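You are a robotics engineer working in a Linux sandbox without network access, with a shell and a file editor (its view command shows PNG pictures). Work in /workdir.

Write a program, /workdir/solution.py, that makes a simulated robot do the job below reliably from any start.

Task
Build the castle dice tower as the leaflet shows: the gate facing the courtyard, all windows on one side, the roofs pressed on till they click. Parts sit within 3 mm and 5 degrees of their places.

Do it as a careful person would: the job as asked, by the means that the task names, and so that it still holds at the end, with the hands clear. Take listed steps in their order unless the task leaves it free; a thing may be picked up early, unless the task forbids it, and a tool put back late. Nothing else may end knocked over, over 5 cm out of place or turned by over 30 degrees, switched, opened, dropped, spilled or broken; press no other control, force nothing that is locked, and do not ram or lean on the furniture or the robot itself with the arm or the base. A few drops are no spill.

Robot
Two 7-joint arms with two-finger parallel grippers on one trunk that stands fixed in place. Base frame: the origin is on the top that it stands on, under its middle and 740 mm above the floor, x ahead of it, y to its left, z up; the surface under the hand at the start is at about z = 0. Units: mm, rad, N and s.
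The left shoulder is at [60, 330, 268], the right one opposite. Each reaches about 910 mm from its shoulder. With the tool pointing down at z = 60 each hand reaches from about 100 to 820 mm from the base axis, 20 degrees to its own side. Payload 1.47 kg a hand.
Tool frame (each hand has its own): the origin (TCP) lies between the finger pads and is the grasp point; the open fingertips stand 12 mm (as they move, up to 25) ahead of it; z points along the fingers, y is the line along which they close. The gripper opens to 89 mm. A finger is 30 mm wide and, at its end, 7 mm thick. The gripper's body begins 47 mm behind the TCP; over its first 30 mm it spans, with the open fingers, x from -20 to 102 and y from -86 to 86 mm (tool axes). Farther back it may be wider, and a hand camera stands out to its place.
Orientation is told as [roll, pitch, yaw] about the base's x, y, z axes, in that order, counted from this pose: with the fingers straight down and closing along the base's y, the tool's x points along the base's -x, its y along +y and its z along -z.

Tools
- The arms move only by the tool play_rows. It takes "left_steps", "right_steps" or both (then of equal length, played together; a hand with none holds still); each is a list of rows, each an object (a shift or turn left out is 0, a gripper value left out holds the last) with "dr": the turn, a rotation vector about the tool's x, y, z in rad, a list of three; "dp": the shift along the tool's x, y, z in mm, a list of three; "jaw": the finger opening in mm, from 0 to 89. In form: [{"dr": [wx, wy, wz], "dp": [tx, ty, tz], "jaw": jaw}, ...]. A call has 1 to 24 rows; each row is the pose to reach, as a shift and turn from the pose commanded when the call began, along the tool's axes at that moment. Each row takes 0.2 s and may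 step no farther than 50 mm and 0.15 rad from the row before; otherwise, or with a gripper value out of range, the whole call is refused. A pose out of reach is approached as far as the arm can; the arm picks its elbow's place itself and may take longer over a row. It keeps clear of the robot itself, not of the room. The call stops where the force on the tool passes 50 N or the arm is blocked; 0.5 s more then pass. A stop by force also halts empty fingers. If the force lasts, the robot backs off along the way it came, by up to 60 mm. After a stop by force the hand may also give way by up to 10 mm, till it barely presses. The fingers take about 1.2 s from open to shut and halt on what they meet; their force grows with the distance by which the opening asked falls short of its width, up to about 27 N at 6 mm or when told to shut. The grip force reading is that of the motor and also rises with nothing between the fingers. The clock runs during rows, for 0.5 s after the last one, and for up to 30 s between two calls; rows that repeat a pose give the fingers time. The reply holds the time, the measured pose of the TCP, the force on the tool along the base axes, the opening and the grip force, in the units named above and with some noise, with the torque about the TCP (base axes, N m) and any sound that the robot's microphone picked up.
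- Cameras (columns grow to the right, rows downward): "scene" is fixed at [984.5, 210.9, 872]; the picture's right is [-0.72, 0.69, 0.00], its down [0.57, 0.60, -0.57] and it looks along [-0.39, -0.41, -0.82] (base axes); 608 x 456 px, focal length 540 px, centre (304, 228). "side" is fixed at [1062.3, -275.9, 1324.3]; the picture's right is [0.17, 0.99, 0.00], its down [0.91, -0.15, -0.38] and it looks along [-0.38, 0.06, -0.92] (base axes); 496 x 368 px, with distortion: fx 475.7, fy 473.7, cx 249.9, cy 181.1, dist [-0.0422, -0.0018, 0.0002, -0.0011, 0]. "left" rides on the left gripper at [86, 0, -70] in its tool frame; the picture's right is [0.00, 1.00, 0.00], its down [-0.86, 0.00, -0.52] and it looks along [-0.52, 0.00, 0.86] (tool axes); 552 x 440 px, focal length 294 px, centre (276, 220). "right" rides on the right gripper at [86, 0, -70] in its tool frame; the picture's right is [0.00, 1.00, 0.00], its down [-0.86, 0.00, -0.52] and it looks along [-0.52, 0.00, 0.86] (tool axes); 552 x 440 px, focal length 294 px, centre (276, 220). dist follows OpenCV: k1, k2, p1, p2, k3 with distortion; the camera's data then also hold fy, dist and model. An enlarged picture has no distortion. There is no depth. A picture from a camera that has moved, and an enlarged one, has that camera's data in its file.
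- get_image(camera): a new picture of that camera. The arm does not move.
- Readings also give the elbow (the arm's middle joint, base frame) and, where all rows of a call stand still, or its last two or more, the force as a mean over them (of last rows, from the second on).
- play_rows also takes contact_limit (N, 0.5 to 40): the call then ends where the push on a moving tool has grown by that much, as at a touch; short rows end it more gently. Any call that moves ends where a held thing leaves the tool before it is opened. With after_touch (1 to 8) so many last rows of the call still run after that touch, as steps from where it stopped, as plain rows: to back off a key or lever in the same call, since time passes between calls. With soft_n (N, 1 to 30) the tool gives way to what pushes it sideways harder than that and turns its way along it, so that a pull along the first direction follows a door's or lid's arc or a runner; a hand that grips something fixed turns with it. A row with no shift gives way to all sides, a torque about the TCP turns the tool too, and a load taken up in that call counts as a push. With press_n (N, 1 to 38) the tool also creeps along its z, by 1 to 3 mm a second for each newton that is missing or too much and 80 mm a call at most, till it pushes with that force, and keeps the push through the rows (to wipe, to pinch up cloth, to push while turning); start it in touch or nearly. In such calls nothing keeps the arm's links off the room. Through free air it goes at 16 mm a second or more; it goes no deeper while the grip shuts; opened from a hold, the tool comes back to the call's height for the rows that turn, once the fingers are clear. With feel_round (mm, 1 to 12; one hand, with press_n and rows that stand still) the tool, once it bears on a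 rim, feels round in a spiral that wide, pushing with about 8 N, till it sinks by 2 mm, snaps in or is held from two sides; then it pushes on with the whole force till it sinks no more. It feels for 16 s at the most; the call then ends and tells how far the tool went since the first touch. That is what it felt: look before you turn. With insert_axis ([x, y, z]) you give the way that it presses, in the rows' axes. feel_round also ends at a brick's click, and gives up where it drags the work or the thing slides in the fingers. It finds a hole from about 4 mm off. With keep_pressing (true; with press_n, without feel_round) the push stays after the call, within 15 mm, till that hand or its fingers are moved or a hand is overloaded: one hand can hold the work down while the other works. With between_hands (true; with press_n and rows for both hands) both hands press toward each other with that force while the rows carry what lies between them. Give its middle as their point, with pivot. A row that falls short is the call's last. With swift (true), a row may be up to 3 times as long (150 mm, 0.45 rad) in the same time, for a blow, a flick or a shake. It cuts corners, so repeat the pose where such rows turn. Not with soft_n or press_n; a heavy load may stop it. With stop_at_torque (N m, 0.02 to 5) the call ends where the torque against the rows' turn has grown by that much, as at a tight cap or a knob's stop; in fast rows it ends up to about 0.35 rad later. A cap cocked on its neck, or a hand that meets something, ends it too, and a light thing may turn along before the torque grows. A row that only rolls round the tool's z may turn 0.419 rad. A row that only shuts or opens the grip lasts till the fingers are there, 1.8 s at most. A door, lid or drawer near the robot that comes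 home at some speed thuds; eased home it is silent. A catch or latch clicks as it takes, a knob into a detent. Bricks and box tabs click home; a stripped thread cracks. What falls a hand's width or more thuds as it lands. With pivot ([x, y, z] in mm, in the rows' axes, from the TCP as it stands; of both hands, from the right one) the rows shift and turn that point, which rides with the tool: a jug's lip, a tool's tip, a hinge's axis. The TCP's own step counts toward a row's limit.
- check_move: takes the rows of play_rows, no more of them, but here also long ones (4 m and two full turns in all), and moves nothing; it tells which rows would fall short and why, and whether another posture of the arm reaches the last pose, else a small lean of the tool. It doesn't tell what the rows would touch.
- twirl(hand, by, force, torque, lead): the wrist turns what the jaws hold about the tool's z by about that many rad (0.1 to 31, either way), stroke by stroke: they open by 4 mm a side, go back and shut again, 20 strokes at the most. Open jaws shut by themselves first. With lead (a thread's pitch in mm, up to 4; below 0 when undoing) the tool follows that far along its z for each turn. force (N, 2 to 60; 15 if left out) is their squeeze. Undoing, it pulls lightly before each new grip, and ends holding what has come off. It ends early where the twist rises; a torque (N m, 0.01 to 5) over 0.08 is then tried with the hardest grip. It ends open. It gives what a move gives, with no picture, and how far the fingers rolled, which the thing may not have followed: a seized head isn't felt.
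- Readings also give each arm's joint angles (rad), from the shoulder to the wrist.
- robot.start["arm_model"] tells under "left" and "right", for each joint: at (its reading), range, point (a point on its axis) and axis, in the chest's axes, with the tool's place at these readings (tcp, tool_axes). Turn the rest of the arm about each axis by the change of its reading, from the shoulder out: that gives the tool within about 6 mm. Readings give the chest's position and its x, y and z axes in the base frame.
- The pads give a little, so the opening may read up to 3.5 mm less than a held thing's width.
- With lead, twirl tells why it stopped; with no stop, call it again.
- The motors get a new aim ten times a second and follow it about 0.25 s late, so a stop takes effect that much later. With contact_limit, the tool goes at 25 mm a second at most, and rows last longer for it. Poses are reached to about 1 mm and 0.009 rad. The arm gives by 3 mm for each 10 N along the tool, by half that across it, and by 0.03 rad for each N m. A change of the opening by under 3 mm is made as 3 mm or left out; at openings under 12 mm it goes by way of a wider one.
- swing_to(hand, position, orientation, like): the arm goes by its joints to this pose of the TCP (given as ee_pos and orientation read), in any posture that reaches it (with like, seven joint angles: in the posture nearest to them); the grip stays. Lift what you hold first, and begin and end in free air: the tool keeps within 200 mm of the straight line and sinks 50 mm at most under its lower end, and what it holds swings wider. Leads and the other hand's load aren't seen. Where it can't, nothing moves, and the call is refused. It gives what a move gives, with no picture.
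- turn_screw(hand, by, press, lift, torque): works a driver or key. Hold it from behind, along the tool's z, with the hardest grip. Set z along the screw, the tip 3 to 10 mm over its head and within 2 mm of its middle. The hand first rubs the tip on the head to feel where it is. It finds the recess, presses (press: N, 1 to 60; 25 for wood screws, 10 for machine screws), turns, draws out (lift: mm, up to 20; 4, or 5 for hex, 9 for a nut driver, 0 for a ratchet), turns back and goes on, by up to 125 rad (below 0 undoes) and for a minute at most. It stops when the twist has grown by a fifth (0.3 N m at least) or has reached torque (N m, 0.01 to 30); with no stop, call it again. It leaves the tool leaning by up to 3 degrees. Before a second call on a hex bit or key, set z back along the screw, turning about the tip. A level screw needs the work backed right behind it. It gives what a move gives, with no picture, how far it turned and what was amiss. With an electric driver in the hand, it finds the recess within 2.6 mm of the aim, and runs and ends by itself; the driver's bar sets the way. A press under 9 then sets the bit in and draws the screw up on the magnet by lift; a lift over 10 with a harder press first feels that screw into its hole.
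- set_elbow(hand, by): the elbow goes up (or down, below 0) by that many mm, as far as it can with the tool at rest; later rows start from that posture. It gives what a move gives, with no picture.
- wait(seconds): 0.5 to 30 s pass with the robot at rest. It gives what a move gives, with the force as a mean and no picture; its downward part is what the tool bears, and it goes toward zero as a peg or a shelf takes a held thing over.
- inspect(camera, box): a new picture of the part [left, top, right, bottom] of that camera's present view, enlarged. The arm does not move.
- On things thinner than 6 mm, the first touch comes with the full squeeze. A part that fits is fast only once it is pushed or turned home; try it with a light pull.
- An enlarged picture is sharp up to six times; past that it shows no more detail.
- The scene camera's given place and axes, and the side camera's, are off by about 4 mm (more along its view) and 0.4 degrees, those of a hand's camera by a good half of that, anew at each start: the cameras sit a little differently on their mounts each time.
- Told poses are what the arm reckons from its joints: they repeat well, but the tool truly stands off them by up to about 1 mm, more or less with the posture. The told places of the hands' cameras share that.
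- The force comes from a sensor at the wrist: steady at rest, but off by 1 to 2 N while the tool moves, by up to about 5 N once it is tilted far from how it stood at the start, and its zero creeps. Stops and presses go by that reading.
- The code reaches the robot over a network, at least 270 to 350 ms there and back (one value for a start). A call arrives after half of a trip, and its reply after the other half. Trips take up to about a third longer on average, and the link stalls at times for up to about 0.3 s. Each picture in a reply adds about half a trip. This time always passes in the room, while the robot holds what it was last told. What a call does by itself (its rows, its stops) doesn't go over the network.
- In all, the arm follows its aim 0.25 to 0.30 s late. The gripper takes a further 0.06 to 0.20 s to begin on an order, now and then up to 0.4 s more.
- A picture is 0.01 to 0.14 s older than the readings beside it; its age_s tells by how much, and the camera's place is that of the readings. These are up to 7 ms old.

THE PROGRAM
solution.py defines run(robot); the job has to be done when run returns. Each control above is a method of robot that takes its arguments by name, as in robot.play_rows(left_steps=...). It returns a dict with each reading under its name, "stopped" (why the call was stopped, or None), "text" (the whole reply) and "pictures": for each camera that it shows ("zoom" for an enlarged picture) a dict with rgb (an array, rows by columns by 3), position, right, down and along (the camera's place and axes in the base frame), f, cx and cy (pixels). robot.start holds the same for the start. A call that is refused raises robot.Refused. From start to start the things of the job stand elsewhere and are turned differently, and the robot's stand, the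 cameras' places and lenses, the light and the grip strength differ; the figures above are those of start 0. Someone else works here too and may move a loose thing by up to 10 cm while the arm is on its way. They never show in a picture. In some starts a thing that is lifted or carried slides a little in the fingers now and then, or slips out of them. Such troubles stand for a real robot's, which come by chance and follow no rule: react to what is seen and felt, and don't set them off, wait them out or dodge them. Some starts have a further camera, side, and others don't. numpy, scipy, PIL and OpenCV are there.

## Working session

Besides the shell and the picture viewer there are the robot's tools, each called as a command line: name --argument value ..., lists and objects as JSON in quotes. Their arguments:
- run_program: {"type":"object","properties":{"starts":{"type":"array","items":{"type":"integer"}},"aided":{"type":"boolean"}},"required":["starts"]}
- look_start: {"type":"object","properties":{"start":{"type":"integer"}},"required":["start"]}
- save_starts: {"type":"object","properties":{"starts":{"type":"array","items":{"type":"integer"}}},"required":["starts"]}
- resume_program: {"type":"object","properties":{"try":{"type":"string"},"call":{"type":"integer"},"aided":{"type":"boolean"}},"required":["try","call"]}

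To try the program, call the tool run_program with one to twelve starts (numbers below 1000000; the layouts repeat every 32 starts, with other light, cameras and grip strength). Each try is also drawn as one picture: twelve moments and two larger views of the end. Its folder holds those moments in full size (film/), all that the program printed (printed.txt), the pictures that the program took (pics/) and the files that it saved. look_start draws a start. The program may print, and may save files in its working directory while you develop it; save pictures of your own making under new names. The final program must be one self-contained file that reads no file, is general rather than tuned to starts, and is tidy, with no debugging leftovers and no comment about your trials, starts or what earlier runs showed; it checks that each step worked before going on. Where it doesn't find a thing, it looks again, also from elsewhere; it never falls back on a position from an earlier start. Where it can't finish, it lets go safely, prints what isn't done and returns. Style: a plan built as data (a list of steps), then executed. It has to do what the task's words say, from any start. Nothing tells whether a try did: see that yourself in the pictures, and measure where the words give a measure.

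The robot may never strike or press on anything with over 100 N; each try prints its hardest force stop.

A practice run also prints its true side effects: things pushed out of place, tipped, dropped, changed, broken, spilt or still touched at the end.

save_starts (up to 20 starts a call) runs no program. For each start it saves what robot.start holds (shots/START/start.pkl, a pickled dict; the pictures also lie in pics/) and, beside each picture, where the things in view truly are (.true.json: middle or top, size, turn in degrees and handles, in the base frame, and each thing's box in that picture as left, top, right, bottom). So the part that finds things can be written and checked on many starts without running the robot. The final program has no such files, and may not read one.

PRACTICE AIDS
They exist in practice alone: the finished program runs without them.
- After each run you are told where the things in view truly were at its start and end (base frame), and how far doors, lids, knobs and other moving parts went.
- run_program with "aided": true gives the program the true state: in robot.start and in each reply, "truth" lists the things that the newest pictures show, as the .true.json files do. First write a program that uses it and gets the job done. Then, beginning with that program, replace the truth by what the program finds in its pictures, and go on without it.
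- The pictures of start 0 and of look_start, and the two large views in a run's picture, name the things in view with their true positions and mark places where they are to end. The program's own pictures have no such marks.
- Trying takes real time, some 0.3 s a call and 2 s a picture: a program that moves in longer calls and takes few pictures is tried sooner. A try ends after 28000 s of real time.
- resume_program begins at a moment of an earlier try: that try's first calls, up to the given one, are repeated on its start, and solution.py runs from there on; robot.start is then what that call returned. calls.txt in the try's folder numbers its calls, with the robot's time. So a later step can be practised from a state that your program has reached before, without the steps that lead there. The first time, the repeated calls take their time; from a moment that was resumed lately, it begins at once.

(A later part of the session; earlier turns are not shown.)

```bash
cd /workdir && sed -n 68,282p src/e_planner.py; sed -n 205,255p src/b_shapes.py
```

```text
        costs[left] = np.where(usable & (room > 0) & (gaps[left] > least), cost, np.inf)
    return costs


@dataclass(frozen=True, eq=False)
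class Grip:
    hold: np.ndarray  # the tool in the part's frame
    width: float
    slack: float  # the room for each finger as it comes down
    cost: float
    dig: float = 0.0  # how much deeper the fingertips go in the end, to the ground itself
    felt: bool = False  # whether a touch has told how deep the part sits in the fingers

    @property
    def opening(self):
        return self.width + 2 * self.slack


@lru_cache(None)
def grips(shape):
    """The ways to hold a part, the plainest first."""
    found, angles = [], np.arange(-120, 121, 7.5)
    for pinch, width, depths, offsets, cost in shape.pinches:
        for angle, flip, depth, offset, slack in product(angles, (0, np.pi), depths, offsets, (6, 3)):
            hold = pinch @ frame(pitch=angle * DEG) @ frame(yaw=flip) @ DOWN
            hold = hold @ frame((offset, 0, depth - fingertip(width)))
            extra = abs(angle) / 30 + abs(offset) / 12 + 0.2 * (depth != depths[0]) + 0.4 * (slack < 6)
            eye = (hold @ MOUNT)[:3, 3]
            if shape.sway and eye[0] > 0:  # the flag may hide the foot of its pole from the camera
                extra += 0.4 + 3 * shape.hides(np.array([[2.5, 0, 6]]), eye)[0]
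            found.append(Grip(hold, width, slack, cost + extra))
    return sorted(found, key=lambda grip: grip.cost)


@lru_cache(None)
def nips(shape):
    """The ways to hold a flat part by its edges, the plainest first."""
    found = []
    for (nip, width, cost), flip, slack in product(shape.nips, (0, np.pi), (5, 2.5)):
        hold = nip @ frame(yaw=flip) @ DOWN @ frame((0, 0, -fingertip(width)))
        found.append(Grip(hold, width, slack, cost + (slack < 5), dig=3.0))
    return sorted(found, key=lambda grip: grip.cost)


def equal_turns(shape):
    """The turns about its z that leave a part as it was."""
    count = 1 if shape.ramp is not None else shape.turns or 24
    return [frame(yaw=2 * np.pi * k / count) for k in range(count)]


def grip_costs(arm, some, poses, solids, letting_go):
    """Posture costs for each of some grips at each pose of the part."""
    costs = np.zeros((len(some), len(poses)))
    openings = np.array([grip.width + 2 * RELEASE if letting_go else grip.opening for grip in some])
    for opening in np.unique(openings):
        holds = np.array([grip.hold for grip, wide in zip(some, openings) if wide == opening])
        tools = (np.array(poses) @ holds[:, None]).reshape(-1, 4, 4)
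        batches = np.array_split(tools, len(tools) // 4000 + 1)
        each = np.concatenate([posture_costs(arm, batch, opening, solids) for batch in batches])
        costs[openings == opening] = each.reshape(len(holds), -1)
    return costs


@dataclass
class Transfer:
    cost: float
    arm: Arm
    grip: Grip
    source: np.ndarray
    goal: int  # which of the goals
    end: np.ndarray  # that goal


def transfers(arms, some, sources, goals, solids, tolls=0.0):
    """The ways to bring a part from one of its equal poses to a goal with one of some grips."""
    some = [grip for grip in some if all(within_reason(poses @ grip.hold).any() for poses in (sources, goals))]
    for arm in arms:
        taking = grip_costs(arm, some, sources, solids, letting_go=False)
        able = np.flatnonzero(np.isfinite(taking.min(1)))
        for k, placing in zip(able, grip_costs(arm, [some[k] for k in able], goals, solids, letting_go=True) + tolls):
            cost = some[k].cost + taking[k].min() + 0.3 * arm.resting
            for goal in np.flatnonzero(np.isfinite(placing)):
                yield Transfer(cost + placing[goal], arm, some[k], sources[taking[k].argmin()], goal, goals[goal])


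def best_transfer(arms, shape, pose, goals, solids, tolls=0.0, onward=None, holds=grips):
    """The best way to bring a part to one of the goals in one grip, or None; `tolls` are the goals' own costs.

    With `onward`, a second grip has to lead from that goal to one of these poses.
    """
    sources, goals = pose @ np.array(equal_turns(shape)), np.reshape(goals, (-1, 4, 4))
    ways, further = [], np.full(len(goals), 0.0 if onward is None else np.inf)
    best, done, every = None, 0, holds(shape)
    while done < len(every) and not (best and best.cost < every[done].cost + 0.6):
        some = every[done:done + done // 2 + 4]
        done += len(some)
        ways += transfers(arms, some, sources, goals, solids, tolls)
        if onward is not None:
            for way in transfers(arms, some, np.array(onward), goals, solids):
                further[way.goal] = min(further[way.goal], way.cost)
        best = min((way for way in ways if np.isfinite(further[way.goal])),
                   key=lambda way: way.cost + further[way.goal], default=None)
    return best


def partners(arms, shape, goals, solids):
    """The pairs of a giver and a taker in which the taker can bring the part on to one of the goals."""
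    meeting = frame((520, -120, MEETING_HEIGHT + 5))
    return [(giver, taker) for giver, taker in (arms, arms[::-1])
            if best_transfer([taker], shape, meeting, goals, solids)]


def nip_costs(arms, shape, poses, solids):
    """How awkward it is to nip a flat part in each of the poses, with room left for a second hand."""
    some = [grip for grip in nips(shape) if grip.cost < 2]
    return np.min([np.full(len(poses), np.inf)]
                  + [grip_costs(arm, some, poses, solids, letting_go=False).min(0) for arm in arms], axis=0)


def best_handover(arms, shape, pose, goals, solids, tolls):
    """Two transfers for a flat part: one hand nips it and holds it upright in the air, the other takes it on."""
    spots = product((430, 520), (-120, 0, 120), (MEETING_HEIGHT + 5, MEETING_HEIGHT + 70))
    meetings = np.array([frame(spot, yaw) for spot, yaw in product(spots, np.arange(0, 360, 30) * DEG)])
    some = [grip for grip in nips(shape) if grip.cost < 2]
    firsts = list(transfers(arms, some, pose @ np.array(equal_turns(shape)), meetings, solids))
    pairs = []
    for giver, taker in partners(arms, shape, goals, solids):
        toward = taker.chain.points[0] - giver.chain.points[0]
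        ranked = sorted((first for first in firsts if first.arm is giver),
                        key=lambda first: first.cost - (first.end @ first.grip.hold)[:3, 2] @ toward / 500)
        for first in ranked[:12]:
            joints, _ = giver.chain.solve((first.end @ first.grip.hold)[None])
            obstacles = solids + [giver.bulk(joints, first.grip.width)]
            second = best_transfer([taker], shape, first.end, goals, obstacles, tolls)
            if second:
                pairs.append([first, second])
                break
    return min(pairs, key=lambda pair: pair[0].cost + pair[1].cost, default=None)


def best_turn(arms, shape, pose, angle, solids):
    """The transfer that turns a part on the spot, by the angle or as much of it as one grip allows; or None."""
    path = pose @ np.array([frame(yaw=turn) for turn in np.linspace(0, np.clip(angle, -2.6, 2.6), 14)])
    some, ways = grips(shape)[:60], []
    for arm in arms:
        for grip, costs in zip(some, grip_costs(arm, some, path, solids, letting_go=False)):
            costs = np.maximum.accumulate(costs) + np.linspace(5, 0, len(path))
            end = 1 + costs[1:].argmin()
            cost = costs[end] + grip.cost + norm(grip.hold[:2, 3]) / 5 + 0.3 * arm.resting
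            ways.append(Transfer(cost, arm, grip, pose, end, path[end]))
    return min((way for way in ways if np.isfinite(way.cost)), key=lambda way: way.cost, default=None)


def touches(arms, tips, solids, shifts=(0 * UP,)):
    """The arms and poses with which shut fingers come down to one of these frames and make the shifts, best first."""
    tools, ways = np.array(tips) @ DOWN @ frame((0, 0, -fingertip(0))), []
    for arm in arms:
        costs = np.max([posture_costs(arm, frame(shift) @ tools, 0, solids) for shift in shifts], 0)
        ways += [(cost + arm.resting + 0.3 * angle_between(arm.tool, tool) + 10 * lean(tool @ DOWN), arm, tool)
                 for cost, tool in zip(costs, tools) if np.isfinite(cost)]
    return [way[1:] for way in sorted(ways, key=lambda way: way[0])]


def best_clasp(arms, shape, pose, shifts, solids):
    """Both arms, with the poses in which shut fingers take a flat part by its ends and make the shifts; or None."""
    reach = (shape.corners[:, 0].max() + 10) * np.eye(3)[0]
    ends = [frame(apply(pose, shape.middle + side * reach) - 0.5 * UP, heading(pose) + (side > 0) * np.pi)
            for side in (-1, 1)]
    lefts, rights = (touches([arm], end @ CLASPS, solids, shifts)
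                     for arm, end in zip(arms, sorted(ends, key=lambda end: -end[1, 3])))
    for (left, first), (right, second) in product(lefts, rights):
        bulk = left.bulk(left.chain.solve(first[None])[0], 0)
        if np.isfinite(posture_costs(right, second[None], 0, [bulk])[0]):
            return [(left, first), (right, second)]
    return None


def pushes(arms, shape, pose, ground, fixed, loose):
    """The ways to push a part by one of its sides, as frames for the fingertips and a shift; the roomiest end first."""
    def gaps(points, solids):
        return np.array([other.distance(apply(inv(place), points)) for other, place in solids])

    points = apply(pose, shape.wires)
    points[:, 2] = np.maximum(points[:, 2], ground + 2)
    free = points[gaps(points, fixed).min(0) > 0]
    axis = max(pose[:3, :3].T, key=lambda axis: -abs(axis[2]))
    ways, costs = [], []
    for side, veer in product(np.arange(4) * np.pi / 2, np.arange(-16, 17, 4) * DEG):
        ahead = frame((*apply(pose, shape.middle)[:2], ground), np.arctan2(axis[1], axis[0]) + side)
        x, _, z = apply(inv(ahead), points).T
        spots = [ahead @ frame((x.min() - 10, x.min() * np.tan(veer), height)) for height in (1.7, 8)
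                 if height < z[x < x.min() + 6].max() - 2]
        shoved = False
        for length in range(3, 76, 3) if spots else ():
            shift = length * (ahead @ frame(yaw=veer))[:3, 0]
            hit = gaps(free + shift, fixed + loose).min(1) < -1.2
            shoved = shoved | hit
            if hit[:len(fixed)].any():
                break
            if length % 15 == 0:
                footprint = (points + shift) * (1, 1, 0) + (ground + 1) * UP
                crowding = sum(np.mean(gaps(footprint + r * UP, fixed + loose).min(0) < r) for r in (1, 5, 10, 16))
                ways.append((spots, shift))
                costs.append(crowding + shoved.sum() + abs(veer) + 0.002 * length)
    ends = np.reshape([shifted(pose, shift) for _, shift in ways], (-1, 4, 4))
    plain = [replace(grip, hold=turn @ grip.hold) for grip, turn in product(grips(shape)[:2], equal_turns(shape))]
    for solids, weight in ((fixed, 1.0), (fixed + loose, 0.3)):
        taking = [grip_costs(arm, nips(shape) + plain, ends, solids, letting_go=False) for arm in arms]
        costs = costs + weight * np.min(taking, axis=(0, 1), initial=4)
    ranked = sorted(product(zip(costs, ways), PUSHERS), key=lambda pair: pair[0][0] + pair[1][0])
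    return [([spot @ tip for spot, tip in product(spots, tips)], shift) for (_, (spots, shift)), (_, tips) in ranked]


def routes(arm, goal, solids):
    """Clear ways to the goal, short ones first: how far to rise, and the postures to swing through."""
            shape.ring(x, y, z, radius)
    shape.painted = list(shape.solids)
    shape.block(-24.5, 24.5, -24.5, 24.5, 0, SOCKET_DEPTH)
    shape.pinch((0, 0, 16), 0, 56, (7,), offsets=(0,))
    return shape


def pillar_shape():
    shape = Shape("stone", turns=4, lying=[(87.8, 0), (180, 0)])
    shape.box(-8.8, 8.8, -8.8, 8.8, 0.15, 29.85, rims=[0.15])
    shape.box(-9.98, 9.98, -9.98, 9.98, 29.85, 44)
    shape.rectangle(-2.67, 2.67, -2.67, 2.67, 44)
    shape.pinch((0, 0, 37), 0, 20, (7, 4))
    return shape


def rampart_shape(half, merlons):
    shape = Shape("tan", turns=2, lying=[(0, 90)])
    merlon, sill, face = 9.85, 28.25, 2.43
    shape.box(-half, half, -face, face, 0, sill, rims=[0])
    shape.period = (2 * half - merlon) / (merlons - 1)
    for k in range(merlons):
        x = k * shape.period - half
        shape.box(x, x + merlon, -face, face, sill, 34, rims=[34])
        if k:
            shape.rectangle(x - shape.period + merlon, x, -face, face, sill)
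    shape.pinch((0, 0, 24), 0, 4.5, (6,))
    for x in np.linspace(-1, 1, 7) * (half - 10):
        shape.nip((x, 0, 17), 0, 34, cost=0.0 if abs(x) > 35 else 2 + abs(x) / 50)
    for z in (17, 11, 23) if half < 35 else ():
        shape.nip((0, 0, z), 90, 2 * half, cost=abs(z - 17) / 12)
    shape.holder = Shape()
    shape.holder.block(-half - 3.8, half + 3.8, -5.2, 5.2, 0, 6)
    return shape


def roof_shape():
    shape = Shape("blue", turns=0, lying=[(116.8, 0)])
    profile = [(0, 9.92), (0.52, 10.42), (8.02, 10.42), (25.93, 1.21)]
    for low, high in zip(profile, profile[1:]):
        shape.cone(0, 0, *low, *high)
    for z, radius in profile + [(0, 4.66)]:
        shape.ring(0, 0, z, radius)
    shape.pinch((0, 0, 4.5), 0, 21, (2.5, 4), offsets=(0, -2, 2))
    shape.pinch((0, 0, 4.5), 0, 21, (2.5, 1.2), offsets=(-7, 7), cost=0.5)
    return shape


def pennant_shape(colour):
    shape = Shape(colour, lying=[(0, 90), (0, -90)])
    shape.cone(0, 0, 0.8, 2.39, 51, 2.39)
```

```bash
cd /workdir && grep -v "^         rel" runs/039_start36/dev.txt | sed -n '/#62 /,/#100 /p' | cut -c1-230 | head -90; cat dev/multi.py; cat tmp/s1.py; cat dev/offline.py
```

```text
    #62 look 21 confirm
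      follow courtyard q0.96 d[-0.18  0.28  0.04] r[ 0.    0.   -0.05]
      confirm pillar q0.76 d[-0.22  0.31  0.12] r[ 0.24 -0.14  0.69]
   snapshot 62
== pillar  right c0.0 tilt 0>0 w20 from [465.1   54.98   3.86] h-90.0 l0.0 to [ 557.01 -287.01    7.86] h-175.6 l0.1 (0s)
    #63 t206 r swing move<travel n1  p[465.3  55.3 114.1] F[ 0.1  0.  -0.1] o28.3  
    #65 look 22 sight
      sight pillar q0.85 d[ 0.01 -0.53 -0.62] r[-0.29 -0.07 -0.01]
      search pillar 3s 0.85@465,54 0.85@465,54 0.41@464,54L 0.40@464,54L 0.29@467,19L 0.28@461,20L
      seen pillar [465.11  54.45   3.2 ] h-0.0 l0.3
    #66 t214 r play_ take<_dropping n3  p[465.1  54.1  98.3] F[-0.2 -0.1 -0.2] o32.4  
    #67 t217 r play_ take<_dropping n13 {'contact_limit': 5} p[464.7  54.7  58. ] F[-0.1  0.  -0.1] o32.4  
    #68 t219 r play_ jaw<take n1  p[464.8  54.8  58.2] F[-0.1 -0.1  0.1] o19.9  
    #69 t221 r play_ fetch<attempt n4  p[464.2  55.9 113.1] F[ 0.   0.1 -0.2] o19.9  
    #70 t223 r swing move<travel n1  p[ 556.8 -284.5  117.5] F[-0.1 -0.1  0. ] o0.0  stopped (right hand): the held thing left the tool; the commanded pose is now the measured
fetch: the pillar slipped out of the fingers
    #71 t225 r swing move<travel n1  p[ 643.8 -210.7  285.1] F[ 0.  -0.1  0. ] o0.0  
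    #72 t228 r play_ jaw<hover_over n1  p[ 643.7 -210.9  284.6] F[-0.1  0.   0. ] o88.3  
    #74 look 23 check
      follow courtyard q0.96 d[-0.09  0.14 -0.31] r[-0.   -0.    0.01]
      is_gone pillar q0.69 d[-0.14 -0.42  0.5 ] r[-0.03 -0.06  0.42]
    #75 t231 r swing move<travel n1  p[ 613.4 -279.6  285.3] F[ 0.  -0.2 -0.2] o88.3  
    #77 look 24 overview
      is_gone courtyard q0.95 d[0.18 0.33 0.29] r[ 0.02 -0.03  0.04]
      is_gone purple storey q0.89 d[ 1.1  -0.61  0.08] r[-0.04 -0.13  0.05]
      is_gone gatehouse q0.92 d[-0.1  -0.18 -0.54] r[0.02 0.08 0.34]
      search pillar 7s 0.52@545,-304L 0.50@559,-340L 0.46@622,-294L 0.41@558,-287 0.38@642,-292 0.38@620,-290
    #78 look 25 take_stock
      take_stock pillar q0.31 d[-0.59  1.42 -1.23] r[1.7  0.   0.26]
      search pillar 3s 0.34@558,-287 0.31@546,-304L 0.25@565,-317 0.24@587,-292 0.24@584,-293 0.31@593,-292L
      take_stock pillar q0.71 d[-16.73   7.13   0.96] r[11.17 26.17  1.05]
    #79 look 26 take_stock
      take_stock pillar q0.23 d[-0.01  2.41  0.23] r[ 7.07 -0.05 -0.26]
      search pillar 2s 0.33@558,-287 0.27@589,-298 0.25@565,-317 0.25@576,-291 0.29@564,-275L 0.23@582,-299
      take_stock pillar q0.36 d[-14.52  -3.54 -12.  ] r[-2.94 31.07  0.58]
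    #80 look 27 take_stock
      take_stock pillar q0.27 d[-1.37 -3.01 -0.67] r[-4.04  0.01  0.16]
      search pillar 3s 0.50@620,-249L 0.34@594,-292 0.32@622,-262 0.27@575,-291 0.26@589,-298 0.26@582,-299
      take_stock pillar q0.44 d[-12.8   10.13   0.27] r[18.46 20.73 -3.31]
    #81 t259 r swing move<park n1  p[ 331.3 -499.7  329.9] F[-0.1  0.  -0.1] o88.3  
    #82 t262 l swing move<travel n1  p[606.6  72.4 285.1] F[ 0.4 -0.3 -0.9] o88.8  
    #84 look 28 overview
      is_gone white tray q0.99 d[-0.53 -0.03 -1.93] r[-0.18  0.34  0.01]
      is_gone long rampart q0.83 d[-0.76  0.59 -0.42] r[-0.    0.03  0.04]
      is_gone long rampart q0.94 d[-0.06  0.49 -0.07] r[0.01 0.01 0.04]
      is_gone short rampart q0.95 d[ 0.01  0.49 -0.13] r[ 0.02  0.   -0.15]
      is_gone roof q0.90 d[ 0.25 -2.84  0.17] r[-7.41 -0.02 -3.8 ]
      is_gone roof q0.89 d[ 0.33 -3.42 -0.05] r[-5.37 -0.   -2.72]
      is_gone roof q0.84 d[-0.43 -0.17 -0.22] r[ 0.01  0.   -0.  ]
      is_gone roof q0.87 d[-0.48 -0.1  -0.19] r[ 0.   -0.01  0.  ]
      is_gone red pennant q0.82 d[ 0.3   2.06 -0.01] r[ 1.57 -0.29 -1.05]
      is_gone yellow pennant q0.69 d[0.31 1.43 0.01] r[ 0.92 -0.1  -0.12]
      candidates pillar q0.12 d[-4.52 -0.18  0.01] r[-0.   -0.   -0.23]
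      search pillar 13s 0.45@610,129 0.41@461,127 0.44@470,178L 0.38@605,132 0.38@462,193 0.46@536,167L
    #85 look 29 take_stock
      take_stock pillar q0.22 d[-2.34  2.52  0.49] r[ 0.12 -0.05 10.97]
      search pillar 3s 0.31@610,151L 0.25@645,151 0.25@585,160L 0.24@584,160L 0.17@614,126 0.17@608,130
      take_stock pillar q0.30 d[-2.33 11.13 -8.37] r[29.08  1.41  6.23]
    #86 look 30 take_stock
      take_stock pillar q0.19 d[ 0.11  0.03 -0.12] r[-0.22  0.01 -0.01]
      search pillar 3s 0.32@475,224L 0.23@463,194 0.23@470,191 0.18@444,186 0.21@475,191L 0.25@464,193L
      take_stock pillar q0.34 d[-0.32 -0.84  0.  ] r[ 0.02  0.06 26.89]
    #87 look 31 take_stock
      take_stock pillar q0.20 d[-0.04  0.25 -0.12] r[ 0.75  0.03 -0.02]
      search pillar 3s 0.30@465,160L 0.25@463,127 0.27@486,126L 0.20@470,125 0.19@463,193 0.19@447,114
      take_stock pillar q0.33 d[-4.85  3.65  0.  ] r[-0.02  0.05 22.51]
    #88 t296 l swing move<park n1  p[330.7 499.4 330.1] F[ 0.2  0.  -0.6] o88.8  
    #89 t299 r swing move<travel n1  p[ 643.1 -188.7  284.3] F[ 0.1  0.1 -0.2] o88.3  
    #91 look 32 overview
      is_gone courtyard q0.92 d[ 0.46 -0.34  0.18] r[-0.12 -0.03  0.09]
      is_gone roof q0.76 d[ 0.15 -1.14 -0.14] r[ 0.01  0.01 -0.  ]
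      search pillar 6s 0.53@513,-444 0.52@540,-304L 0.42@599,-155 0.37@750,-227 0.41@575,-291L 0.41@620,-287L
    #92 look 33 take_stock
      take_stock pillar q0.21 d[-0.24  1.49  1.78] r[1.84 0.01 0.13]
      search pillar 3s 0.30@551,-298L 0.28@606,-290L 0.24@540,-303L 0.22@561,-344L 0.16@561,-286 0.16@561,-334
      take_stock pillar q0.74 d[-14.16  -2.1    4.42] r[-0.47 25.41  1.72]
    #93 look 34 take_stock
      take_stock pillar q0.25 d[0.26 0.28 0.11] r[ 0.54 -0.08  0.08]
      search pillar 3s 0.36@579,-166L 0.27@589,-156 0.23@595,-112 0.22@599,-160 0.19@586,-113 0.23@572,-215L
      take_stock pillar q0.37 d[-9.09 -1.92 -0.06] r[  0.58  -0.1  -36.5 ]
    #94 look 35 take_stock
      take_stock pillar q0.27 d[-0.45 -2.61 -0.02] r[-0.28 -0.    0.36]
      search pillar 3s 0.27@753,-227 0.23@752,-251 0.27@787,-252L 0.22@753,-206 0.26@752,-235L 0.26@752,-275L
      take_stock pillar q0.31 d[-1.89 -0.14 -3.11] r[-0.02  2.72 -0.14]
    #95 t324 r swing move<travel n1  p[ 598.4 -509.8  285. ] F[-0.1  0.1 -0.4] o88.3  
    #97 look 36 overview
      is_gone orange tray q0.95 d[ 0.38 -0.06 -1.85] r[ 0.1  -0.09 -0.01]
      is_gone purple storey q0.76 d[-0.17 -0.3   0.05] r[-0.03  0.06  0.39]
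      is_gone beige storey q0.91 d[-0.07 -0.35  0.38] r[-0.11  0.01  0.06]
      is_gone gatehouse q0.86 d[-0.04 -0.09 -0.24] r[-0.02  0.04  0.05]
"""multi.py run:i,j,k run:i ... [raw]: overlays of logged looks of several runs"""
import sys; sys.path.insert(0,'/workdir/dev')
from load import *; from views import *
M=load('abcd'); ims=[]; raw='raw' in sys.argv
for a in sys.argv[1:]:
    if ':' not in a: continue
    r,ii=a.split(':'); L=pickle.load(open(f'/workdir/runs/{r}/log.pkl','rb'))
    for i in map(int,ii.split(',')):
        e=L[i]; v=view_of(M,e); items={}
        for who,k,p0,p1,q in e['fits']:
            if k not in M.SHAPES or raw: continue
            oth=[(M.SHAPES[kk],p) for kk,p,_,_ in e['things'] if not (kk==k and M.apart(p,p0)<15)]+[(M.fingers_shape(round(e['opening'])),e['tool'])]
            items[k,len(items) if who=='is_gone' else 0]=(M.SHAPES[k],p1,oth,(0,255,0) if q>.62 else (0,0,255))
        im=draw(v,items.values()); cv2.putText(im,f"{r[4:]} {i} {e['who']} "+' '.join(f'{f[4]:.2f}' for f in e['fits'][:5]),(4,16),0,.5,(255,255,0),1); ims.append(im)
sheet(ims,3 if len(ims)!=4 else 2,'/workdir/tmp/a.png')
import sys; sys.path.insert(0,'/workdir/dev')
from offline import *
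def from_snap(run,n):
    snap=pickle.load(open(f'/workdir/runs/{run}/snaps.pkl','rb'))[n]
    s=int(run.split('start')[1])%32
    r=R(); r.start=dict(start(s),arm_model=snap['arm_model'])
    b=Builder(r,[Thing(kind,home) for home,kinds in KIT.items() for kind in kinds])
    for t,d in zip(b.things,snap['things']): vars(t).update(d)
    b.leaflet=LEAFLETS[snap['leaflet'][0]],snap['leaflet'][1]
    for a in b.arms: put(a,a.chain.solve(a.rest[None])[0][0])
    return b,pickle.load(open(f'/workdir/runs/{run}/log.pkl','rb'))
if __name__=='__main__':
  for run,n,look in (('033_start129',245,49),('033_start153',None,53),('030_start110',279,53)):
    if n is None: n=[k for k in pickle.load(open(f'/workdir/runs/{run}/snaps.pkl','rb')) if 286<k<293][0]
    b,log=from_snap(run,n); a=b.arms[1]
    tool=log[look]['tool']; j,lee=a.chain.solve(tool[None]); put(a,j[0]); a.jaw(21)
    print(run,j,lee,tool[:3,3])
    names=[t.kind for t in b.known()]
    sol=b.solids()+a.twin
    for h in (-55,0,30,60,100,150):
        for seed in (None,j[0]):
            jj,lee=a.chain.solve(shifted(tool,h*UP)[None],seed)
            body=a.chain.body(jj); hand=carried(a.chain.tools(jj),hand_balls(21))
            cb=[clearance(body,[x])[0] for x in sol]; ch=[clearance(hand,[x])[0] for x in sol]
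            print(h,jj[0],lee,'body',np.round(cb[-4:]),'hand',np.round(ch[-4:]),round(min(ch[:-4])))
"""a Builder set up from the truth of a saved start, with a purely kinematic robot"""
import sys; sys.path.insert(0,'/workdir/dev')
from load import *; from views import *
M=load(); globals().update({k:v for k,v in vars(M).items() if not k.startswith('__')})
np.set_printoptions(precision=2,suppress=True,linewidth=200)
LEAF=pickle.load(open('/workdir/tmp/leaf.pkl','rb'))
_rng=np.random.default_rng()
class R:
    class Refused(Exception): pass
def put(arm,joints=None,tool=None):
    if joints is None:
        joints,lee=arm.chain.solve(tool[None],arm.joints); joints=joints[0]
        if lee[0]<0: arm.readings.setdefault('warn',[]).append('unreach')
    tool=arm.chain.tools(joints)[0]
    arm.readings.update({arm.side+'_joint angles':joints,arm.side+'_ee_pos':tool[:3,3],arm.side+'_orientation':Rotation.from_matrix((tool@DOWN)[:3,:3]).as_euler('xyz')})
    if arm.load: arm.load.pose=arm.tool@inv(arm.grip.hold)
Arm.swing=lambda a,j:put(a,j)
Arm.glide=lambda a,g,*x,**k:put(a,tool=g)
Arm.jaw=lambda a,o:a.readings.update({a.side+'_opening':o})
def builder(s):
    r=R(); r.start=start(s)
    b=Builder(r,[Thing(kind,home) for home,kinds in KIT.items() for kind in kinds])
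    b.park()
    for t in truth(s):
        k=kind_of(t); p=true_pose(M,t)
        if t['tilt']>20: p=SHAPES[k].stood(p,4)
        th=[x for x in b.all(k) if not x.known]
        if th: b.relocate(th[0],p)
    def mean(*kinds): return np.mean([t.pose[:3,3] for t in b.known() if t.kind in kinds],0)
    lr=b.all('long rampart')[0].pose; h=heading(lr)
    sr=b.all('short rampart')[0].pose[:3,3]; d=(sr-mean('long rampart'))[:2]; 
    if d@[np.cos(h),np.sin(h)]<0: h+=np.pi
    b.relocate(b.all('white tray')[0],frame(sr*(1,1,0),h)@frame((-75,95,0),np.pi/2))
    b.relocate(b.all('orange tray')[0],frame(mean('gatehouse','crown','beige storey','purple storey')*(1,1,0),h+np.pi/2))
    b.leaflet=(LEAFLETS[0],LEAF[s][0]) if s!=25 else (LEAFLETS[1],frame((334,-117,0),44*DEG))
    return b
def desc(ways,final):
    if not ways: return 'NONE'
    return ('' if final else 'RELAY ')+'+'.join(f"{w.arm.side[0]} c{w.cost:.1f} t{lean(w.source@w.grip.hold@DOWN)/DEG:.0f}>{lean(w.end@w.grip.hold@DOWN)/DEG:.0f}" for w in ways)
def play(b,t,ways,spot=False):
    w=ways[0]; a=w.arm
    try:
        if a.opening>w.grip.opening+3: a.jaw(w.grip.opening)
        b.travel(a,shifted(w.source@w.grip.hold,HOVER*UP)); w.source=shifted(w.source,np.r_[_rng.uniform(-3,3,2),0]); a.glide(w.source@w.grip.hold); a.jaw(w.grip.width); a.load,a.grip=t,w.grip
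        if spot:
            for k in range(1,11): a.glide(w.source@frame(yaw=k/10*heading(inv(w.source)@w.end))@w.grip.hold)
        else:
            a.glide(shifted(a.tool,HOVER*UP))
            if len(ways)>1:
                b.travel(a,w.end@w.grip.hold); g=a; w=ways[1]; a=w.arm; a.jaw(w.grip.opening)
                b.move(a,shifted(w.source@w.grip.hold,HOVER*UP)) or a.readings.setdefault("warn",[]).append("NOTAKE"); a.glide(w.source@w.grip.hold); a.jaw(w.grip.width); a.load,a.grip=t,w.grip
                g.load=None; g.glide(g.tool@frame((0,0,-80)))
            b.travel(a,shifted(w.end@w.grip.hold,HOVER*UP)); a.glide(w.end@w.grip.hold)
        t.pose=w.end; b.release(a)
        return ' '.join(a.readings.pop('warn',[]))
    except Trouble as e:
        for a in b.arms: a.load=None; put(a,a.chain.solve(a.rest[None])[0][0])
        t.pose=ways[-1].end
        return f' !!{e}'
def simulate(b,mess=None,quiet=True):
    out=[]
    for step in PLAN:
        if step.action=='turn':
            t=b.all(step.kind)[0]
            for k in range(4):
                if t.seat is None or not b.left_of(step): break
                w=best_turn(b.arms,t.shape,t.pose,-heading(t.seat),b.solids(t))
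                if not w: out.append('NOTURN'); break
                out.append(f'turn {heading(t.seat)/DEG:.0f} '+desc([w],1)+play(b,t,[w],True)); t.seat=inv(b.courtyard.pose)@w.end
        if step.action=='press':
            for t in b.all('roof'):
                if not touches(b.arms,[frame(apply(t.pose,26*UP),y,p) for y,p in product(np.arange(0,360,15)*DEG,(0,-.2,.2))],b.solids(*b.all('roof'))): out.append('press !!')
        if step.action=='check':
            try: assert b.hover_over(b.courtyard.middle); b.park()
            except Trouble as e: out.append(f'check !!{e}')
        if step.action!='fetch': continue
        while b.left_of(step):
            loose=[t for t in b.all(step.kind) if t.seat is None and t.known]
            if not loose: out.append(step.kind+' unseen'); break
            t=max(loose,key=lambda t:round(lean(t.pose)))
            tag=mess(b,t) if mess else ''
            seats=[seat@turn for seat in b.left_of(step) for turn in equal_turns(t.shape)]
            ds=[]; t0=time.time(); L='L'*int(lean(t.pose)>1); show=bool(tag); goals=[b.courtyard.pose@x for x in seats]
            for k in range(4):
                ways=b.choose(t,goals); final=ways and min(apart(ways[-1].end,g) for g in goals)<1
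                note=play(b,t,ways) if ways else ''; ds.append(desc(ways,final)+note)
                show|=not final or (ways[0].cost>1.5 and not L) or bool(note)
                if not ways or final: break
            if show: out.append(f"{t.kind[:5]}{L}{tag or ''} {' / '.join(ds)} ({time.time()-t0:.0f}s)")
            t.seat=inv(b.courtyard.pose)@ways[-1].end if ways and final else seats[0]; t.pose=b.courtyard.pose@t.seat
    return out
if __name__=='__main__':
    for s in map(int,sys.argv[1:]): print(s,' | '.join(simulate(builder(s))),flush=True)
```

```bash
cd /workdir && python dev/multi.py 039_start36:24,25,33 039_start8:35,36,37 && grep -n "pillar" runs/039_start8/dev.txt | grep -v "is_gone\|take_stock\|search" | cut -c1-200 | tail -60
```

```text
1229:      candidates pillar q0.01 d[1.29 0.11 0.01] r[-0.   -0.    0.09]
1259:seek: the pillar cannot be found
1274:      candidates pillar q0.04 d[-2.65 -0.08  0.  ] r[-0.   -0.    0.04]
1336:      candidates pillar q0.00 d[-2.   -1.32 -0.01] r[ 0.03  0.01 -6.59]
1342:      seen pillar [650.5   12.41  11.01] h177.1 l87.9
1343:== pillar NO WAY w0 from [650.5   12.41  11.01] h177.1 l87.9 (53s)
1352:fetch: no grip suited the pillar where it lay
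1368:      candidates pillar q0.05 d[-0.26  1.33  0.01] r[-0. -0.  0.]
1399:      candidates pillar q0.12 d[-4.9  -1.58  0.01] r[ 0.    0.   -0.52]
1409:      seen pillar [617.01  30.53  55.03] h174.7 l167.3
1411:== pillar NO WAY w0 from [617.01  30.53  55.03] h174.7 l167.3 (64s)
1412:fetch: no grip suited the pillar where it lay
1429:      candidates pillar q0.05 d[ 0.32 -0.   -0.01] r[-0.    0.    0.11]
1459:      candidates pillar q0.13 d[-5.38 -1.6   0.01] r[-0.02 -0.01  3.08]
1469:      seen pillar [617.5   42.59  53.45] h-95.4 l167.0
1471:== pillar NO WAY w0 from [617.5   42.59  53.45] h-95.4 l167.0 (45s)
1472:fetch: no grip suited the pillar where it lay
1489:      candidates pillar q0.07 d[-0.08 -1.33 -0.  ] r[-0.   -0.    1.09]
1499:      seen pillar [611.23  91.21  59.59] h-95.9 l169.5
1501:== pillar NO WAY w0 from [611.23  91.21  59.59] h-95.9 l169.5 (57s)
1502:fetch: no grip suited the pillar where it lay
1523:      candidates pillar q0.03 d[-1.26  0.    0.02] r[-0.   -0.    0.12]
1585:      candidates pillar q0.00 d[2.   1.33 0.01] r[-0.  0. -0.]
1609:      candidates pillar q0.14 d[-4.53  2.48  0.03] r[-0.03 -0.    5.73]
1635:      candidates pillar q0.01 d[ 0.27 -0.19 -0.  ] r[-0.   -0.    0.24]
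1661:      candidates pillar q0.00 d[-0.   -1.33 -0.  ] r[-0.  0. -0.]
1726:      candidates pillar q0.02 d[-1.66  6.39  0.07] r[-0.   -0.    0.22]
1756:seek: the pillar cannot be found
1769:      candidates pillar q0.04 d[-2.32  0.    0.04] r[-0.   -0.    0.84]
1775:      seen pillar [609.46  97.94  60.81] h-94.5 l170.7
1776:== pillar NO WAY w0 from [609.46  97.94  60.81] h-94.5 l170.7 (69s)
1777:fetch: no grip suited the pillar where it lay
1793:      candidates pillar q0.03 d[ 1.1  -0.   -0.02] r[ 0.    0.   -0.21]
1855:      candidates pillar q0.00 d[-0.   -1.32 -0.  ] r[ 0.03  0.01 -6.59]
1879:      candidates pillar q0.17 d[-4.59 -0.36  0.01] r[ 0.02  0.   -2.95]
1905:      candidates pillar q0.04 d[-2.13  0.34 -0.01] r[ 0.01  0.   -1.25]
1929:      candidates pillar q0.00 d[-0.  0. -0.] r[-0.  0. -0.]
2003:      candidates pillar q0.00 d[0.84 1.01 0.03] r[-0.   -0.   -0.04]
2033:seek: the pillar cannot be found
2046:      candidates pillar q0.02 d[-1.52 -0.04 -0.02] r[ 0.03  0.01 -6.84]
2108:      candidates pillar q0.00 d[-0.    2.68  0.  ] r[ 0.03  0.01 -6.59]
2132:      candidates pillar q0.20 d[-4.15 -0.82  0.  ] r[ 0.    0.01 -0.92]
2136:      candidates pillar q0.00 d[ 0.84 -0.04  0.  ] r[0.   0.   0.06]
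2145:      candidates pillar q0.03 d[-3.38  0.99 -0.05] r[-0.02 -0.01  4.59]
2160:      candidates pillar q0.05 d[-4.08  0.34  0.02] r[ 0.03  0.01 -6.38]
2185:      candidates pillar q0.00 d[-0.   -1.33 -0.  ] r[-0.  0. -0.]
2255:      candidates pillar q0.04 d[-2.75  5.72  0.05] r[ 0.    0.   -0.89]
2285:fetch: the pillar cannot be found
2301:      candidates pillar q0.03 d[-0.97  1.34  0.02] r[ 0.    0.   -0.42]
2307:      seen pillar [610.62  98.48  61.61] h174.8 l169.7
2309:== pillar NO WAY w0 from [610.62  98.48  61.61] h174.8 l169.7 (50s)
2310:fetch: no grip suited the pillar where it lay
2328:      candidates pillar q0.03 d[-0.89  0.    0.02] r[-0.   -0.    0.24]
2390:      candidates pillar q0.00 d[4.   0.01 0.02] r[ 0.03  0.01 -6.59]
2414:      candidates pillar q0.20 d[-4.25  0.91 -0.02] r[ 0.02  0.   -4.46]
2440:      candidates pillar q0.05 d[-2.52  1.21 -0.  ] r[ 0.03  0.01 -5.45]
2464:      candidates pillar q0.00 d[-0.04 -0.07 -0.  ] r[ 0.    0.   -0.02]
2523:      candidates pillar q0.04 d[2.92 5.78 0.07] r[ 0.   0.  -0.8]
2553:seek: the pillar cannot be found
2555:Not done: fetch pillar, fetch long rampart
```

View /workdir/tmp/a.png

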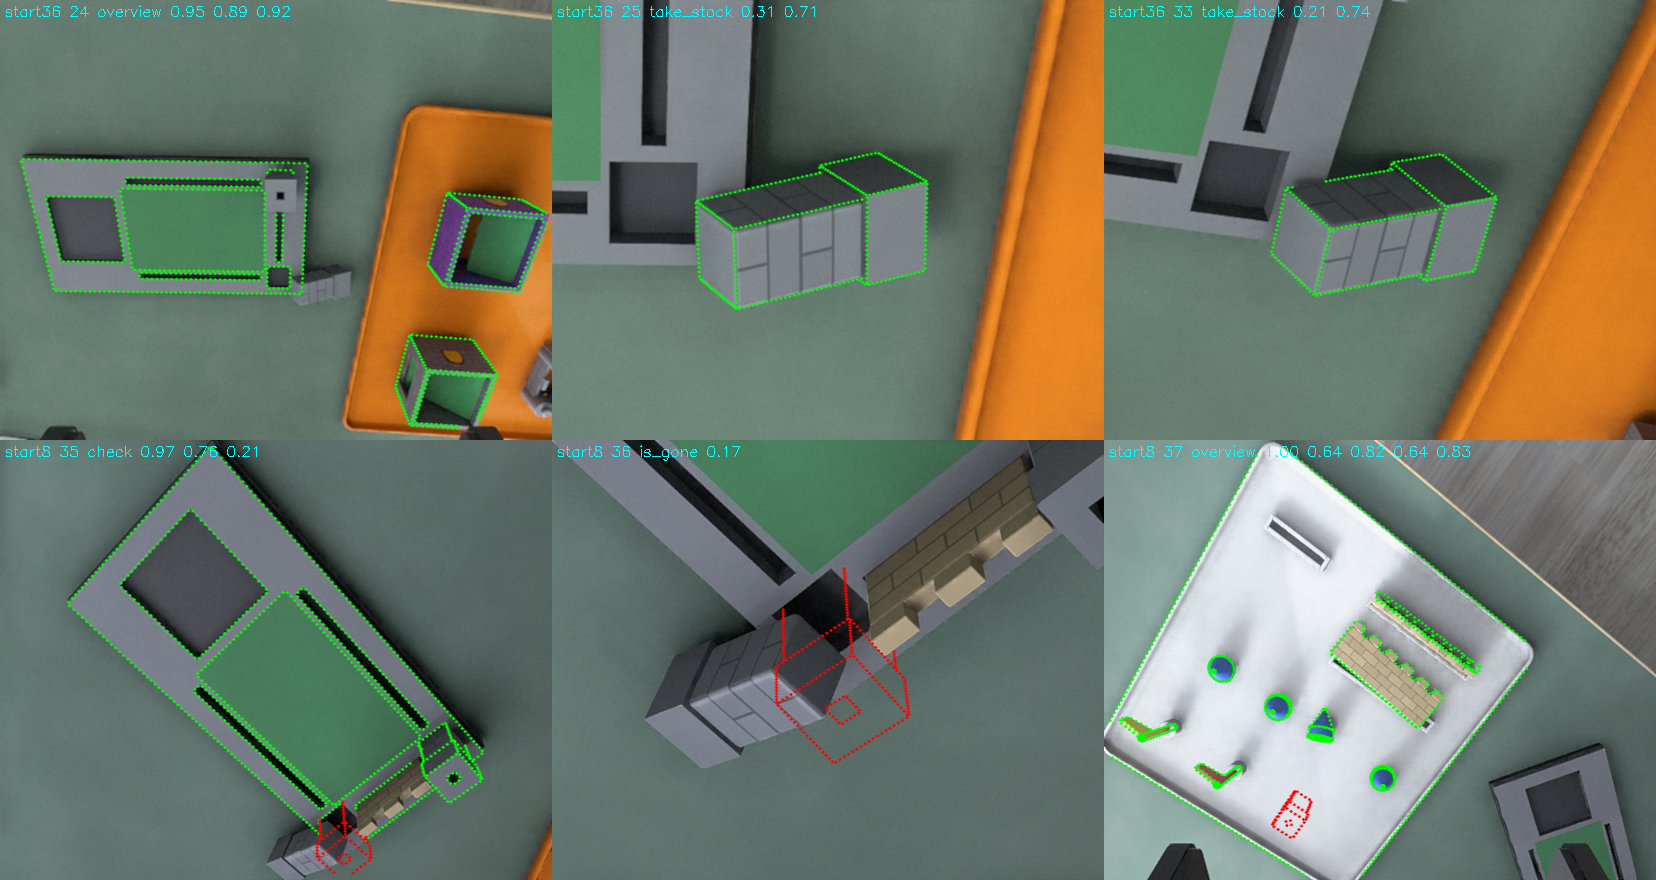

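```bash
cd /workdir && sed -n '1330,1352p;1403,1412p;1463,1472p' runs/039_start8/dev.txt | cut -c1-220; grep -n "look 3[89]\|look 4[0-3]" runs/039_start8/dev.txt; sed -n '/look 33 take/,/look 36 over/p' runs/039_start36/dev.txt | head -3; ls runs/039_start8 runs/039_start8/film
```

```text
      is_gone roof q0.52 d[-0.13 -0.04 -0.2 ] r[0.01 0.01 0.  ]
    #490 look 244 is_gone
      is_gone roof q0.75 d[-0.67 -0.03 -0.79] r[-0.03 -0.05  0.52]
      is_gone roof q0.62 d[ 0.49 -0.05 -0.32] r[-0.   -0.01  0.  ]
    #491 look 245 is_gone
      is_gone roof q0.77 d[-0.24 -0.31 -0.32] r[-0.    0.01 -0.81]
      candidates pillar q0.00 d[-2.   -1.32 -0.01] r[ 0.03  0.01 -6.59]
      search pillar 13s 0.62@616,31 0.60@614,15 0.58@562,69L 0.51@616,11 0.55@616,50L 0.60@615,10L
    #492 look 246 take_stock
      take_stock pillar q0.24 d[-0.55  1.37  0.7 ] r[0.16 0.01 6.74]
      search pillar 3s 0.63@651,12L 0.61@646,27L 0.49@622,42 0.45@615,24 0.41@616,41 0.38@616,31
      take_stock pillar q0.61 d[9.12 0.25 2.81] r[-0.55 -8.72  2.65]
      seen pillar [650.5   12.41  11.01] h177.1 l87.9
== pillar NO WAY w0 from [650.5   12.41  11.01] h177.1 l87.9 (53s)
== PUSH [ -2.72 -29.88   0.  ] from [631.16  43.29  36.22] tilt 0
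    #493 t1822 l play_ jaw<shut_over n1  p[706.2  74.3 287.7] F[-0.4 -0.7 -1.1] o0.0  
    #494 t1824 l swing move<travel n1  p[631.5  43.5  90.7] F[ 0.  -0.5 -1.2] o0.0  
    #495 t1825 l play_ push<free n3  p[630.7  43.1  77.3] F[-0.3 -0.5 -1.1] o0.0  
    #496 t1829 l play_ push<free n13 {'contact_limit': 3} p[630.8  43.2  36.6] F[-0.2 -0.6 -1. ] o0.0  
    #497 t1832 l play_ push<free n11 {'contact_limit': 2} p[628.2  10.4  35.6] F[-0.3 -0.4 -1.1] o0.0  
    #498 t1833 l play_ push<free n3  p[628.4  12.2  36.7] F[-0.3 -0.4 -1.3] o0.0  
    #499 t1835 l play_ push<free n4  p[628.5  12.7  91.2] F[-0.3 -0.6 -1.4] o0.0  
fetch: no grip suited the pillar where it lay
      search pillar 2s 0.39@615,30 0.36@615,30 0.38@655,79L 0.33@617,49 0.42@617,43L 0.41@617,50L
      take_stock pillar q0.55 d[-10.67  10.43 -11.64] r[11.82 10.24 -0.98]
    #518 look 256 take_stock
      take_stock pillar q0.37 d[-0.34 -0.81 -0.26] r[-0.14  0.28  3.  ]
      search pillar 2s 0.39@618,56 0.36@615,30 0.33@616,30 0.30@618,61 0.38@616,30L 0.27@616,46
      take_stock pillar q0.75 d[-1.16  0.34 -6.75] r[ 0.78 12.49  0.54]
      seen pillar [617.01  30.53  55.03] h174.7 l167.3
   snapshot 518
== pillar NO WAY w0 from [617.01  30.53  55.03] h174.7 l167.3 (64s)
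fetch: no grip suited the pillar where it lay
      search pillar 2s 0.35@619,75 0.33@617,56 0.32@618,62 0.32@638,59 0.28@614,86 0.31@610,56L
      take_stock pillar q0.41 d[ 1.93 -0.34 10.39] r[ 1.87 -0.97 -0.46]
    #536 look 266 take_stock
      take_stock pillar q0.45 d[-0.52 -0.38 -1.32] r[-0.37 -0.23 -1.95]
      search pillar 2s 0.38@615,24 0.37@616,43 0.46@617,43L 0.35@638,73 0.32@619,74 0.30@615,31
      take_stock pillar q0.74 d[-0.01 -0.62 -4.07] r[-12.61  -0.04   0.14]
      seen pillar [617.5   42.59  53.45] h-95.4 l167.0
   snapshot 536
== pillar NO WAY w0 from [617.5   42.59  53.45] h-95.4 l167.0 (45s)
fetch: no grip suited the pillar where it lay
341:    #168 look 38 take_stock
345:    #169 look 39 take_stock
349:    #170 look 40 take_stock
354:    #173 look 41 overview
358:    #174 look 42 take_stock
362:    #175 look 43 take_stock
2005:    #714 look 380 take_stock
2009:    #715 look 381 take_stock
2013:    #716 look 382 take_stock
2019:    #720 look 383 overview
2021:    #721 look 384 take_stock
2025:    #722 look 385 take_stock
2029:    #723 look 386 take_stock
2036:    #726 look 387 overview
2048:    #727 look 388 take_stock
2052:    #728 look 389 take_stock
2056:    #729 look 390 take_stock
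2061:    #732 look 391 overview
2065:    #733 look 392 take_stock
2069:    #734 look 393 take_stock
2073:    #735 look 394 take_stock
2078:    #738 look 395 overview
2085:    #739 look 396 take_stock
2089:    #740 look 397 take_stock
2093:    #741 look 398 take_stock
2099:    #745 look 399 overview
2103:    #746 look 400 is_gone
2106:    #747 look 401 is_gone
2110:    #748 look 402 take_stock
2114:    #749 look 403 take_stock
2118:    #750 look 404 take_stock
2123:    #753 look 405 overview
2128:    #754 look 406 is_gone
2134:    #755 look 407 take_stock
2139:    #756 look 408 take_stock
2143:    #757 look 409 take_stock
2149:    #760 look 410 overview
2158:    #761 look 411 is_gone
2162:    #762 look 412 take_stock
2166:    #763 look 413 take_stock
2169:    #764 look 414 take_stock
2174:    #767 look 415 overview
2180:    #768 look 416 is_gone
2183:    #769 look 417 is_gone
2187:    #770 look 418 take_stock
2191:    #771 look 419 take_stock
2195:    #772 look 420 take_stock
2200:    #775 look 421 overview
2202:    #776 look 422 take_stock
2206:    #777 look 423 take_stock
2210:    #778 look 424 take_stock
2215:    #781 look 425 overview
2217:    #782 look 426 take_stock
2222:    #785 look 427 overview
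2225:    #786 look 428 take_stock
2229:    #787 look 429 take_stock
2233:    #788 look 430 take_stock
2238:    #791 look 431 overview
2241:    #792 look 432 take_stock
2245:    #793 look 433 take_stock
2249:    #794 look 434 take_stock
2254:    #797 look 435 overview
2257:    #798 look 436 take_stock
2261:    #799 look 437 take_stock
2265:    #800 look 438 take_stock
2271:    #804 look 439 overview
    #92 look 33 take_stock
      take_stock pillar q0.21 d[-0.24  1.49  1.78] r[1.84 0.01 0.13]
      search pillar 3s 0.30@551,-298L 0.28@606,-290L 0.24@540,-303L 0.22@561,-344L 0.16@561,-286 0.16@561,-334
runs/039_start8:
calls.txt
dev.txt
film
film.png
log.pkl
pics
printed.txt
snaps.pkl
solution.py

runs/039_start8/film:
00_0s.png
01_64s.png
02_178s.png
03_283s.png
04_441s.png
05_722s.png
06_1142s.png
07_1434s.png
08_1771s.png
09_2196s.png
10_3008s.png
11_3391s.png
```

```bash
cd /workdir && sed -n '325,375p' runs/039_start8/dev.txt | cut -c1-200; python dev/multi.py 039_start8:41,42,43,246,256,266
```

```text
    #167 look 37 overview
      is_gone white tray q1.00 d[ 3.83 -1.08 -3.46] r[ 0.05 -0.1  -0.09]
      is_gone long rampart q0.64 d[ 1.37 -1.32  0.06] r[-0.02 -0.    0.18]
      is_gone roof q0.82 d[ 1.33 -0.61 -2.  ] r[-5.87  0.01 -2.96]
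      is_gone roof q0.64 d[-2.56  0.16  0.05] r[ 0.01  0.   -0.  ]
      is_gone roof q0.83 d[-3.44  1.07 -0.2 ] r[0.01 0.   0.  ]
      is_gone roof q0.79 d[-3.46  1.66 -0.2 ] r[-0.  0.  0.]
      is_gone red pennant q0.85 d[1.16 4.46 0.15] r[ 1.49  0.59 -0.23]
      is_gone yellow pennant q0.74 d[1.93 4.39 0.06] r[ 1.36 -0.45 -1.53]
      candidates long rampart q0.56 d[0.22 0.74 0.11] r[-0.    0.01  0.25]
      search long rampart 2s 0.91@589,57L 0.65@646,58 0.65@646,58 0.67@650,51L 0.56@595,50 0.47@621,57
      <genexpr> long rampart q0.91 d[0.05 0.6  0.04] r[ 0.   -0.01 -0.01]
      <genexpr> long rampart q0.90 d[-0.14  0.02 -0.3 ] r[-0.01 -0.1   0.01]
      seen long rampart [589.57  57.13  13.54] h85.2 l99.7
      candidates pillar q0.04 d[-1.33  0.    0.02] r[ 0.   -0.   -0.35]
      search pillar 11s 0.70@608,59L 0.65@612,91 0.64@610,67 0.67@651,90L 0.69@615,48L 0.57@608,49
    #168 look 38 take_stock
      take_stock pillar q0.27 d[0.84 0.06 2.39] r[-0.38  0.04  0.05]
      search pillar 2s 0.32@653,150 0.41@651,152L 0.33@654,142L 0.37@652,152L 0.30@652,188L 0.23@651,149
      take_stock pillar q0.43 d[-2.05  7.51  1.03] r[12.79 -0.92  0.01]
    #169 look 39 take_stock
      take_stock pillar q0.30 d[-0.06  0.2   0.03] r[ 0.27 -0.   -0.04]
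      search pillar 2s 0.60@609,60L 0.58@644,90L 0.49@611,91 0.57@613,92L 0.39@619,90 0.38@619,90
      take_stock pillar q0.67 d[ -4.21   3.35 -12.52] r[ 4.    4.25 -0.1 ]
    #170 look 40 take_stock
      take_stock pillar q0.36 d[-0.24  0.18 -2.22] r[3.18 0.07 0.35]
      search pillar 2s 0.35@653,150 0.37@651,152L 0.25@651,174 0.29@652,145L 0.22@653,156 0.21@651,149
      take_stock pillar q0.39 d[-11.6   -0.7   -1.69] r[-3.38 15.93  1.09]
    #171 t431 r swing move<travel n1  p[ 550.4 -224.5  285. ] F[ 0.6  0.2 -0.2] o88.7  
    #173 look 41 overview
      is_gone courtyard q0.98 d[ 0.22  0.3  -0.43] r[-0.12 -0.    0.08]
      is_gone gatehouse q0.99 d[ 0.02  1.43 -0.59] r[0.06 0.11 0.39]
      search pillar 7s 0.57@454,-210L 0.57@584,-245L 0.51@476,-216 0.54@587,-256L 0.54@489,-239L 0.49@567,-266
    #174 look 42 take_stock
      take_stock pillar q0.24 d[-0.1   2.11  0.13] r[ 6.36 -0.01 -0.29]
      search pillar 2s 0.31@477,-215 0.28@499,-243L 0.26@488,-241L 0.21@498,-226 0.20@483,-225 0.24@453,-210L
      take_stock pillar q0.43 d[-7.38 -0.95  1.72] r[-0.39 11.08  3.89]
    #175 look 43 take_stock
      take_stock pillar q0.31 d[ 0.81 -0.28  0.15] r[-0.15  0.03 -0.21]
      search pillar 2s 0.25@477,-216 0.27@506,-242L 0.21@511,-254 0.21@489,-225 0.24@489,-240L 0.29@486,-226L
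      take_stock pillar q0.43 d[-7.32 -0.97  1.81] r[-0.38 11.06  3.86]
    #176 look 44 take_stock
      take_stock pillar q0.26 d[0.39 2.39 0.12] r[ 4.06 -0.01 -0.26]
      search pillar 2s 0.31@477,-216 0.23@497,-226 0.26@488,-240L 0.25@453,-210L 0.24@508,-238L 0.24@502,-239L
      take_stock pillar q0.43 d[-6.99 -0.91  1.69] r[-0.36 10.99  4.13]
    #177 t454 r swing move<travel n1  p[ 624.8 -173.2  285.1] F[ 0.1  0.  -0.2] o88.7  
    #179 look 45 overview
      is_gone courtyard q0.96 d[ 0.15 -0.37  0.56] r[-0.13  0.08  0.02]
      is_gone roof q0.83 d[-3.14  2.29 -0.31] r[ 0.01  0.02 -0.01]
      search pillar 8s 0.72@656,-135L 0.56@656,-137 0.56@597,-227L 0.48@587,-246 0.45@571,-267 0.49@572,-265L
    #180 look 46 take_stock
```

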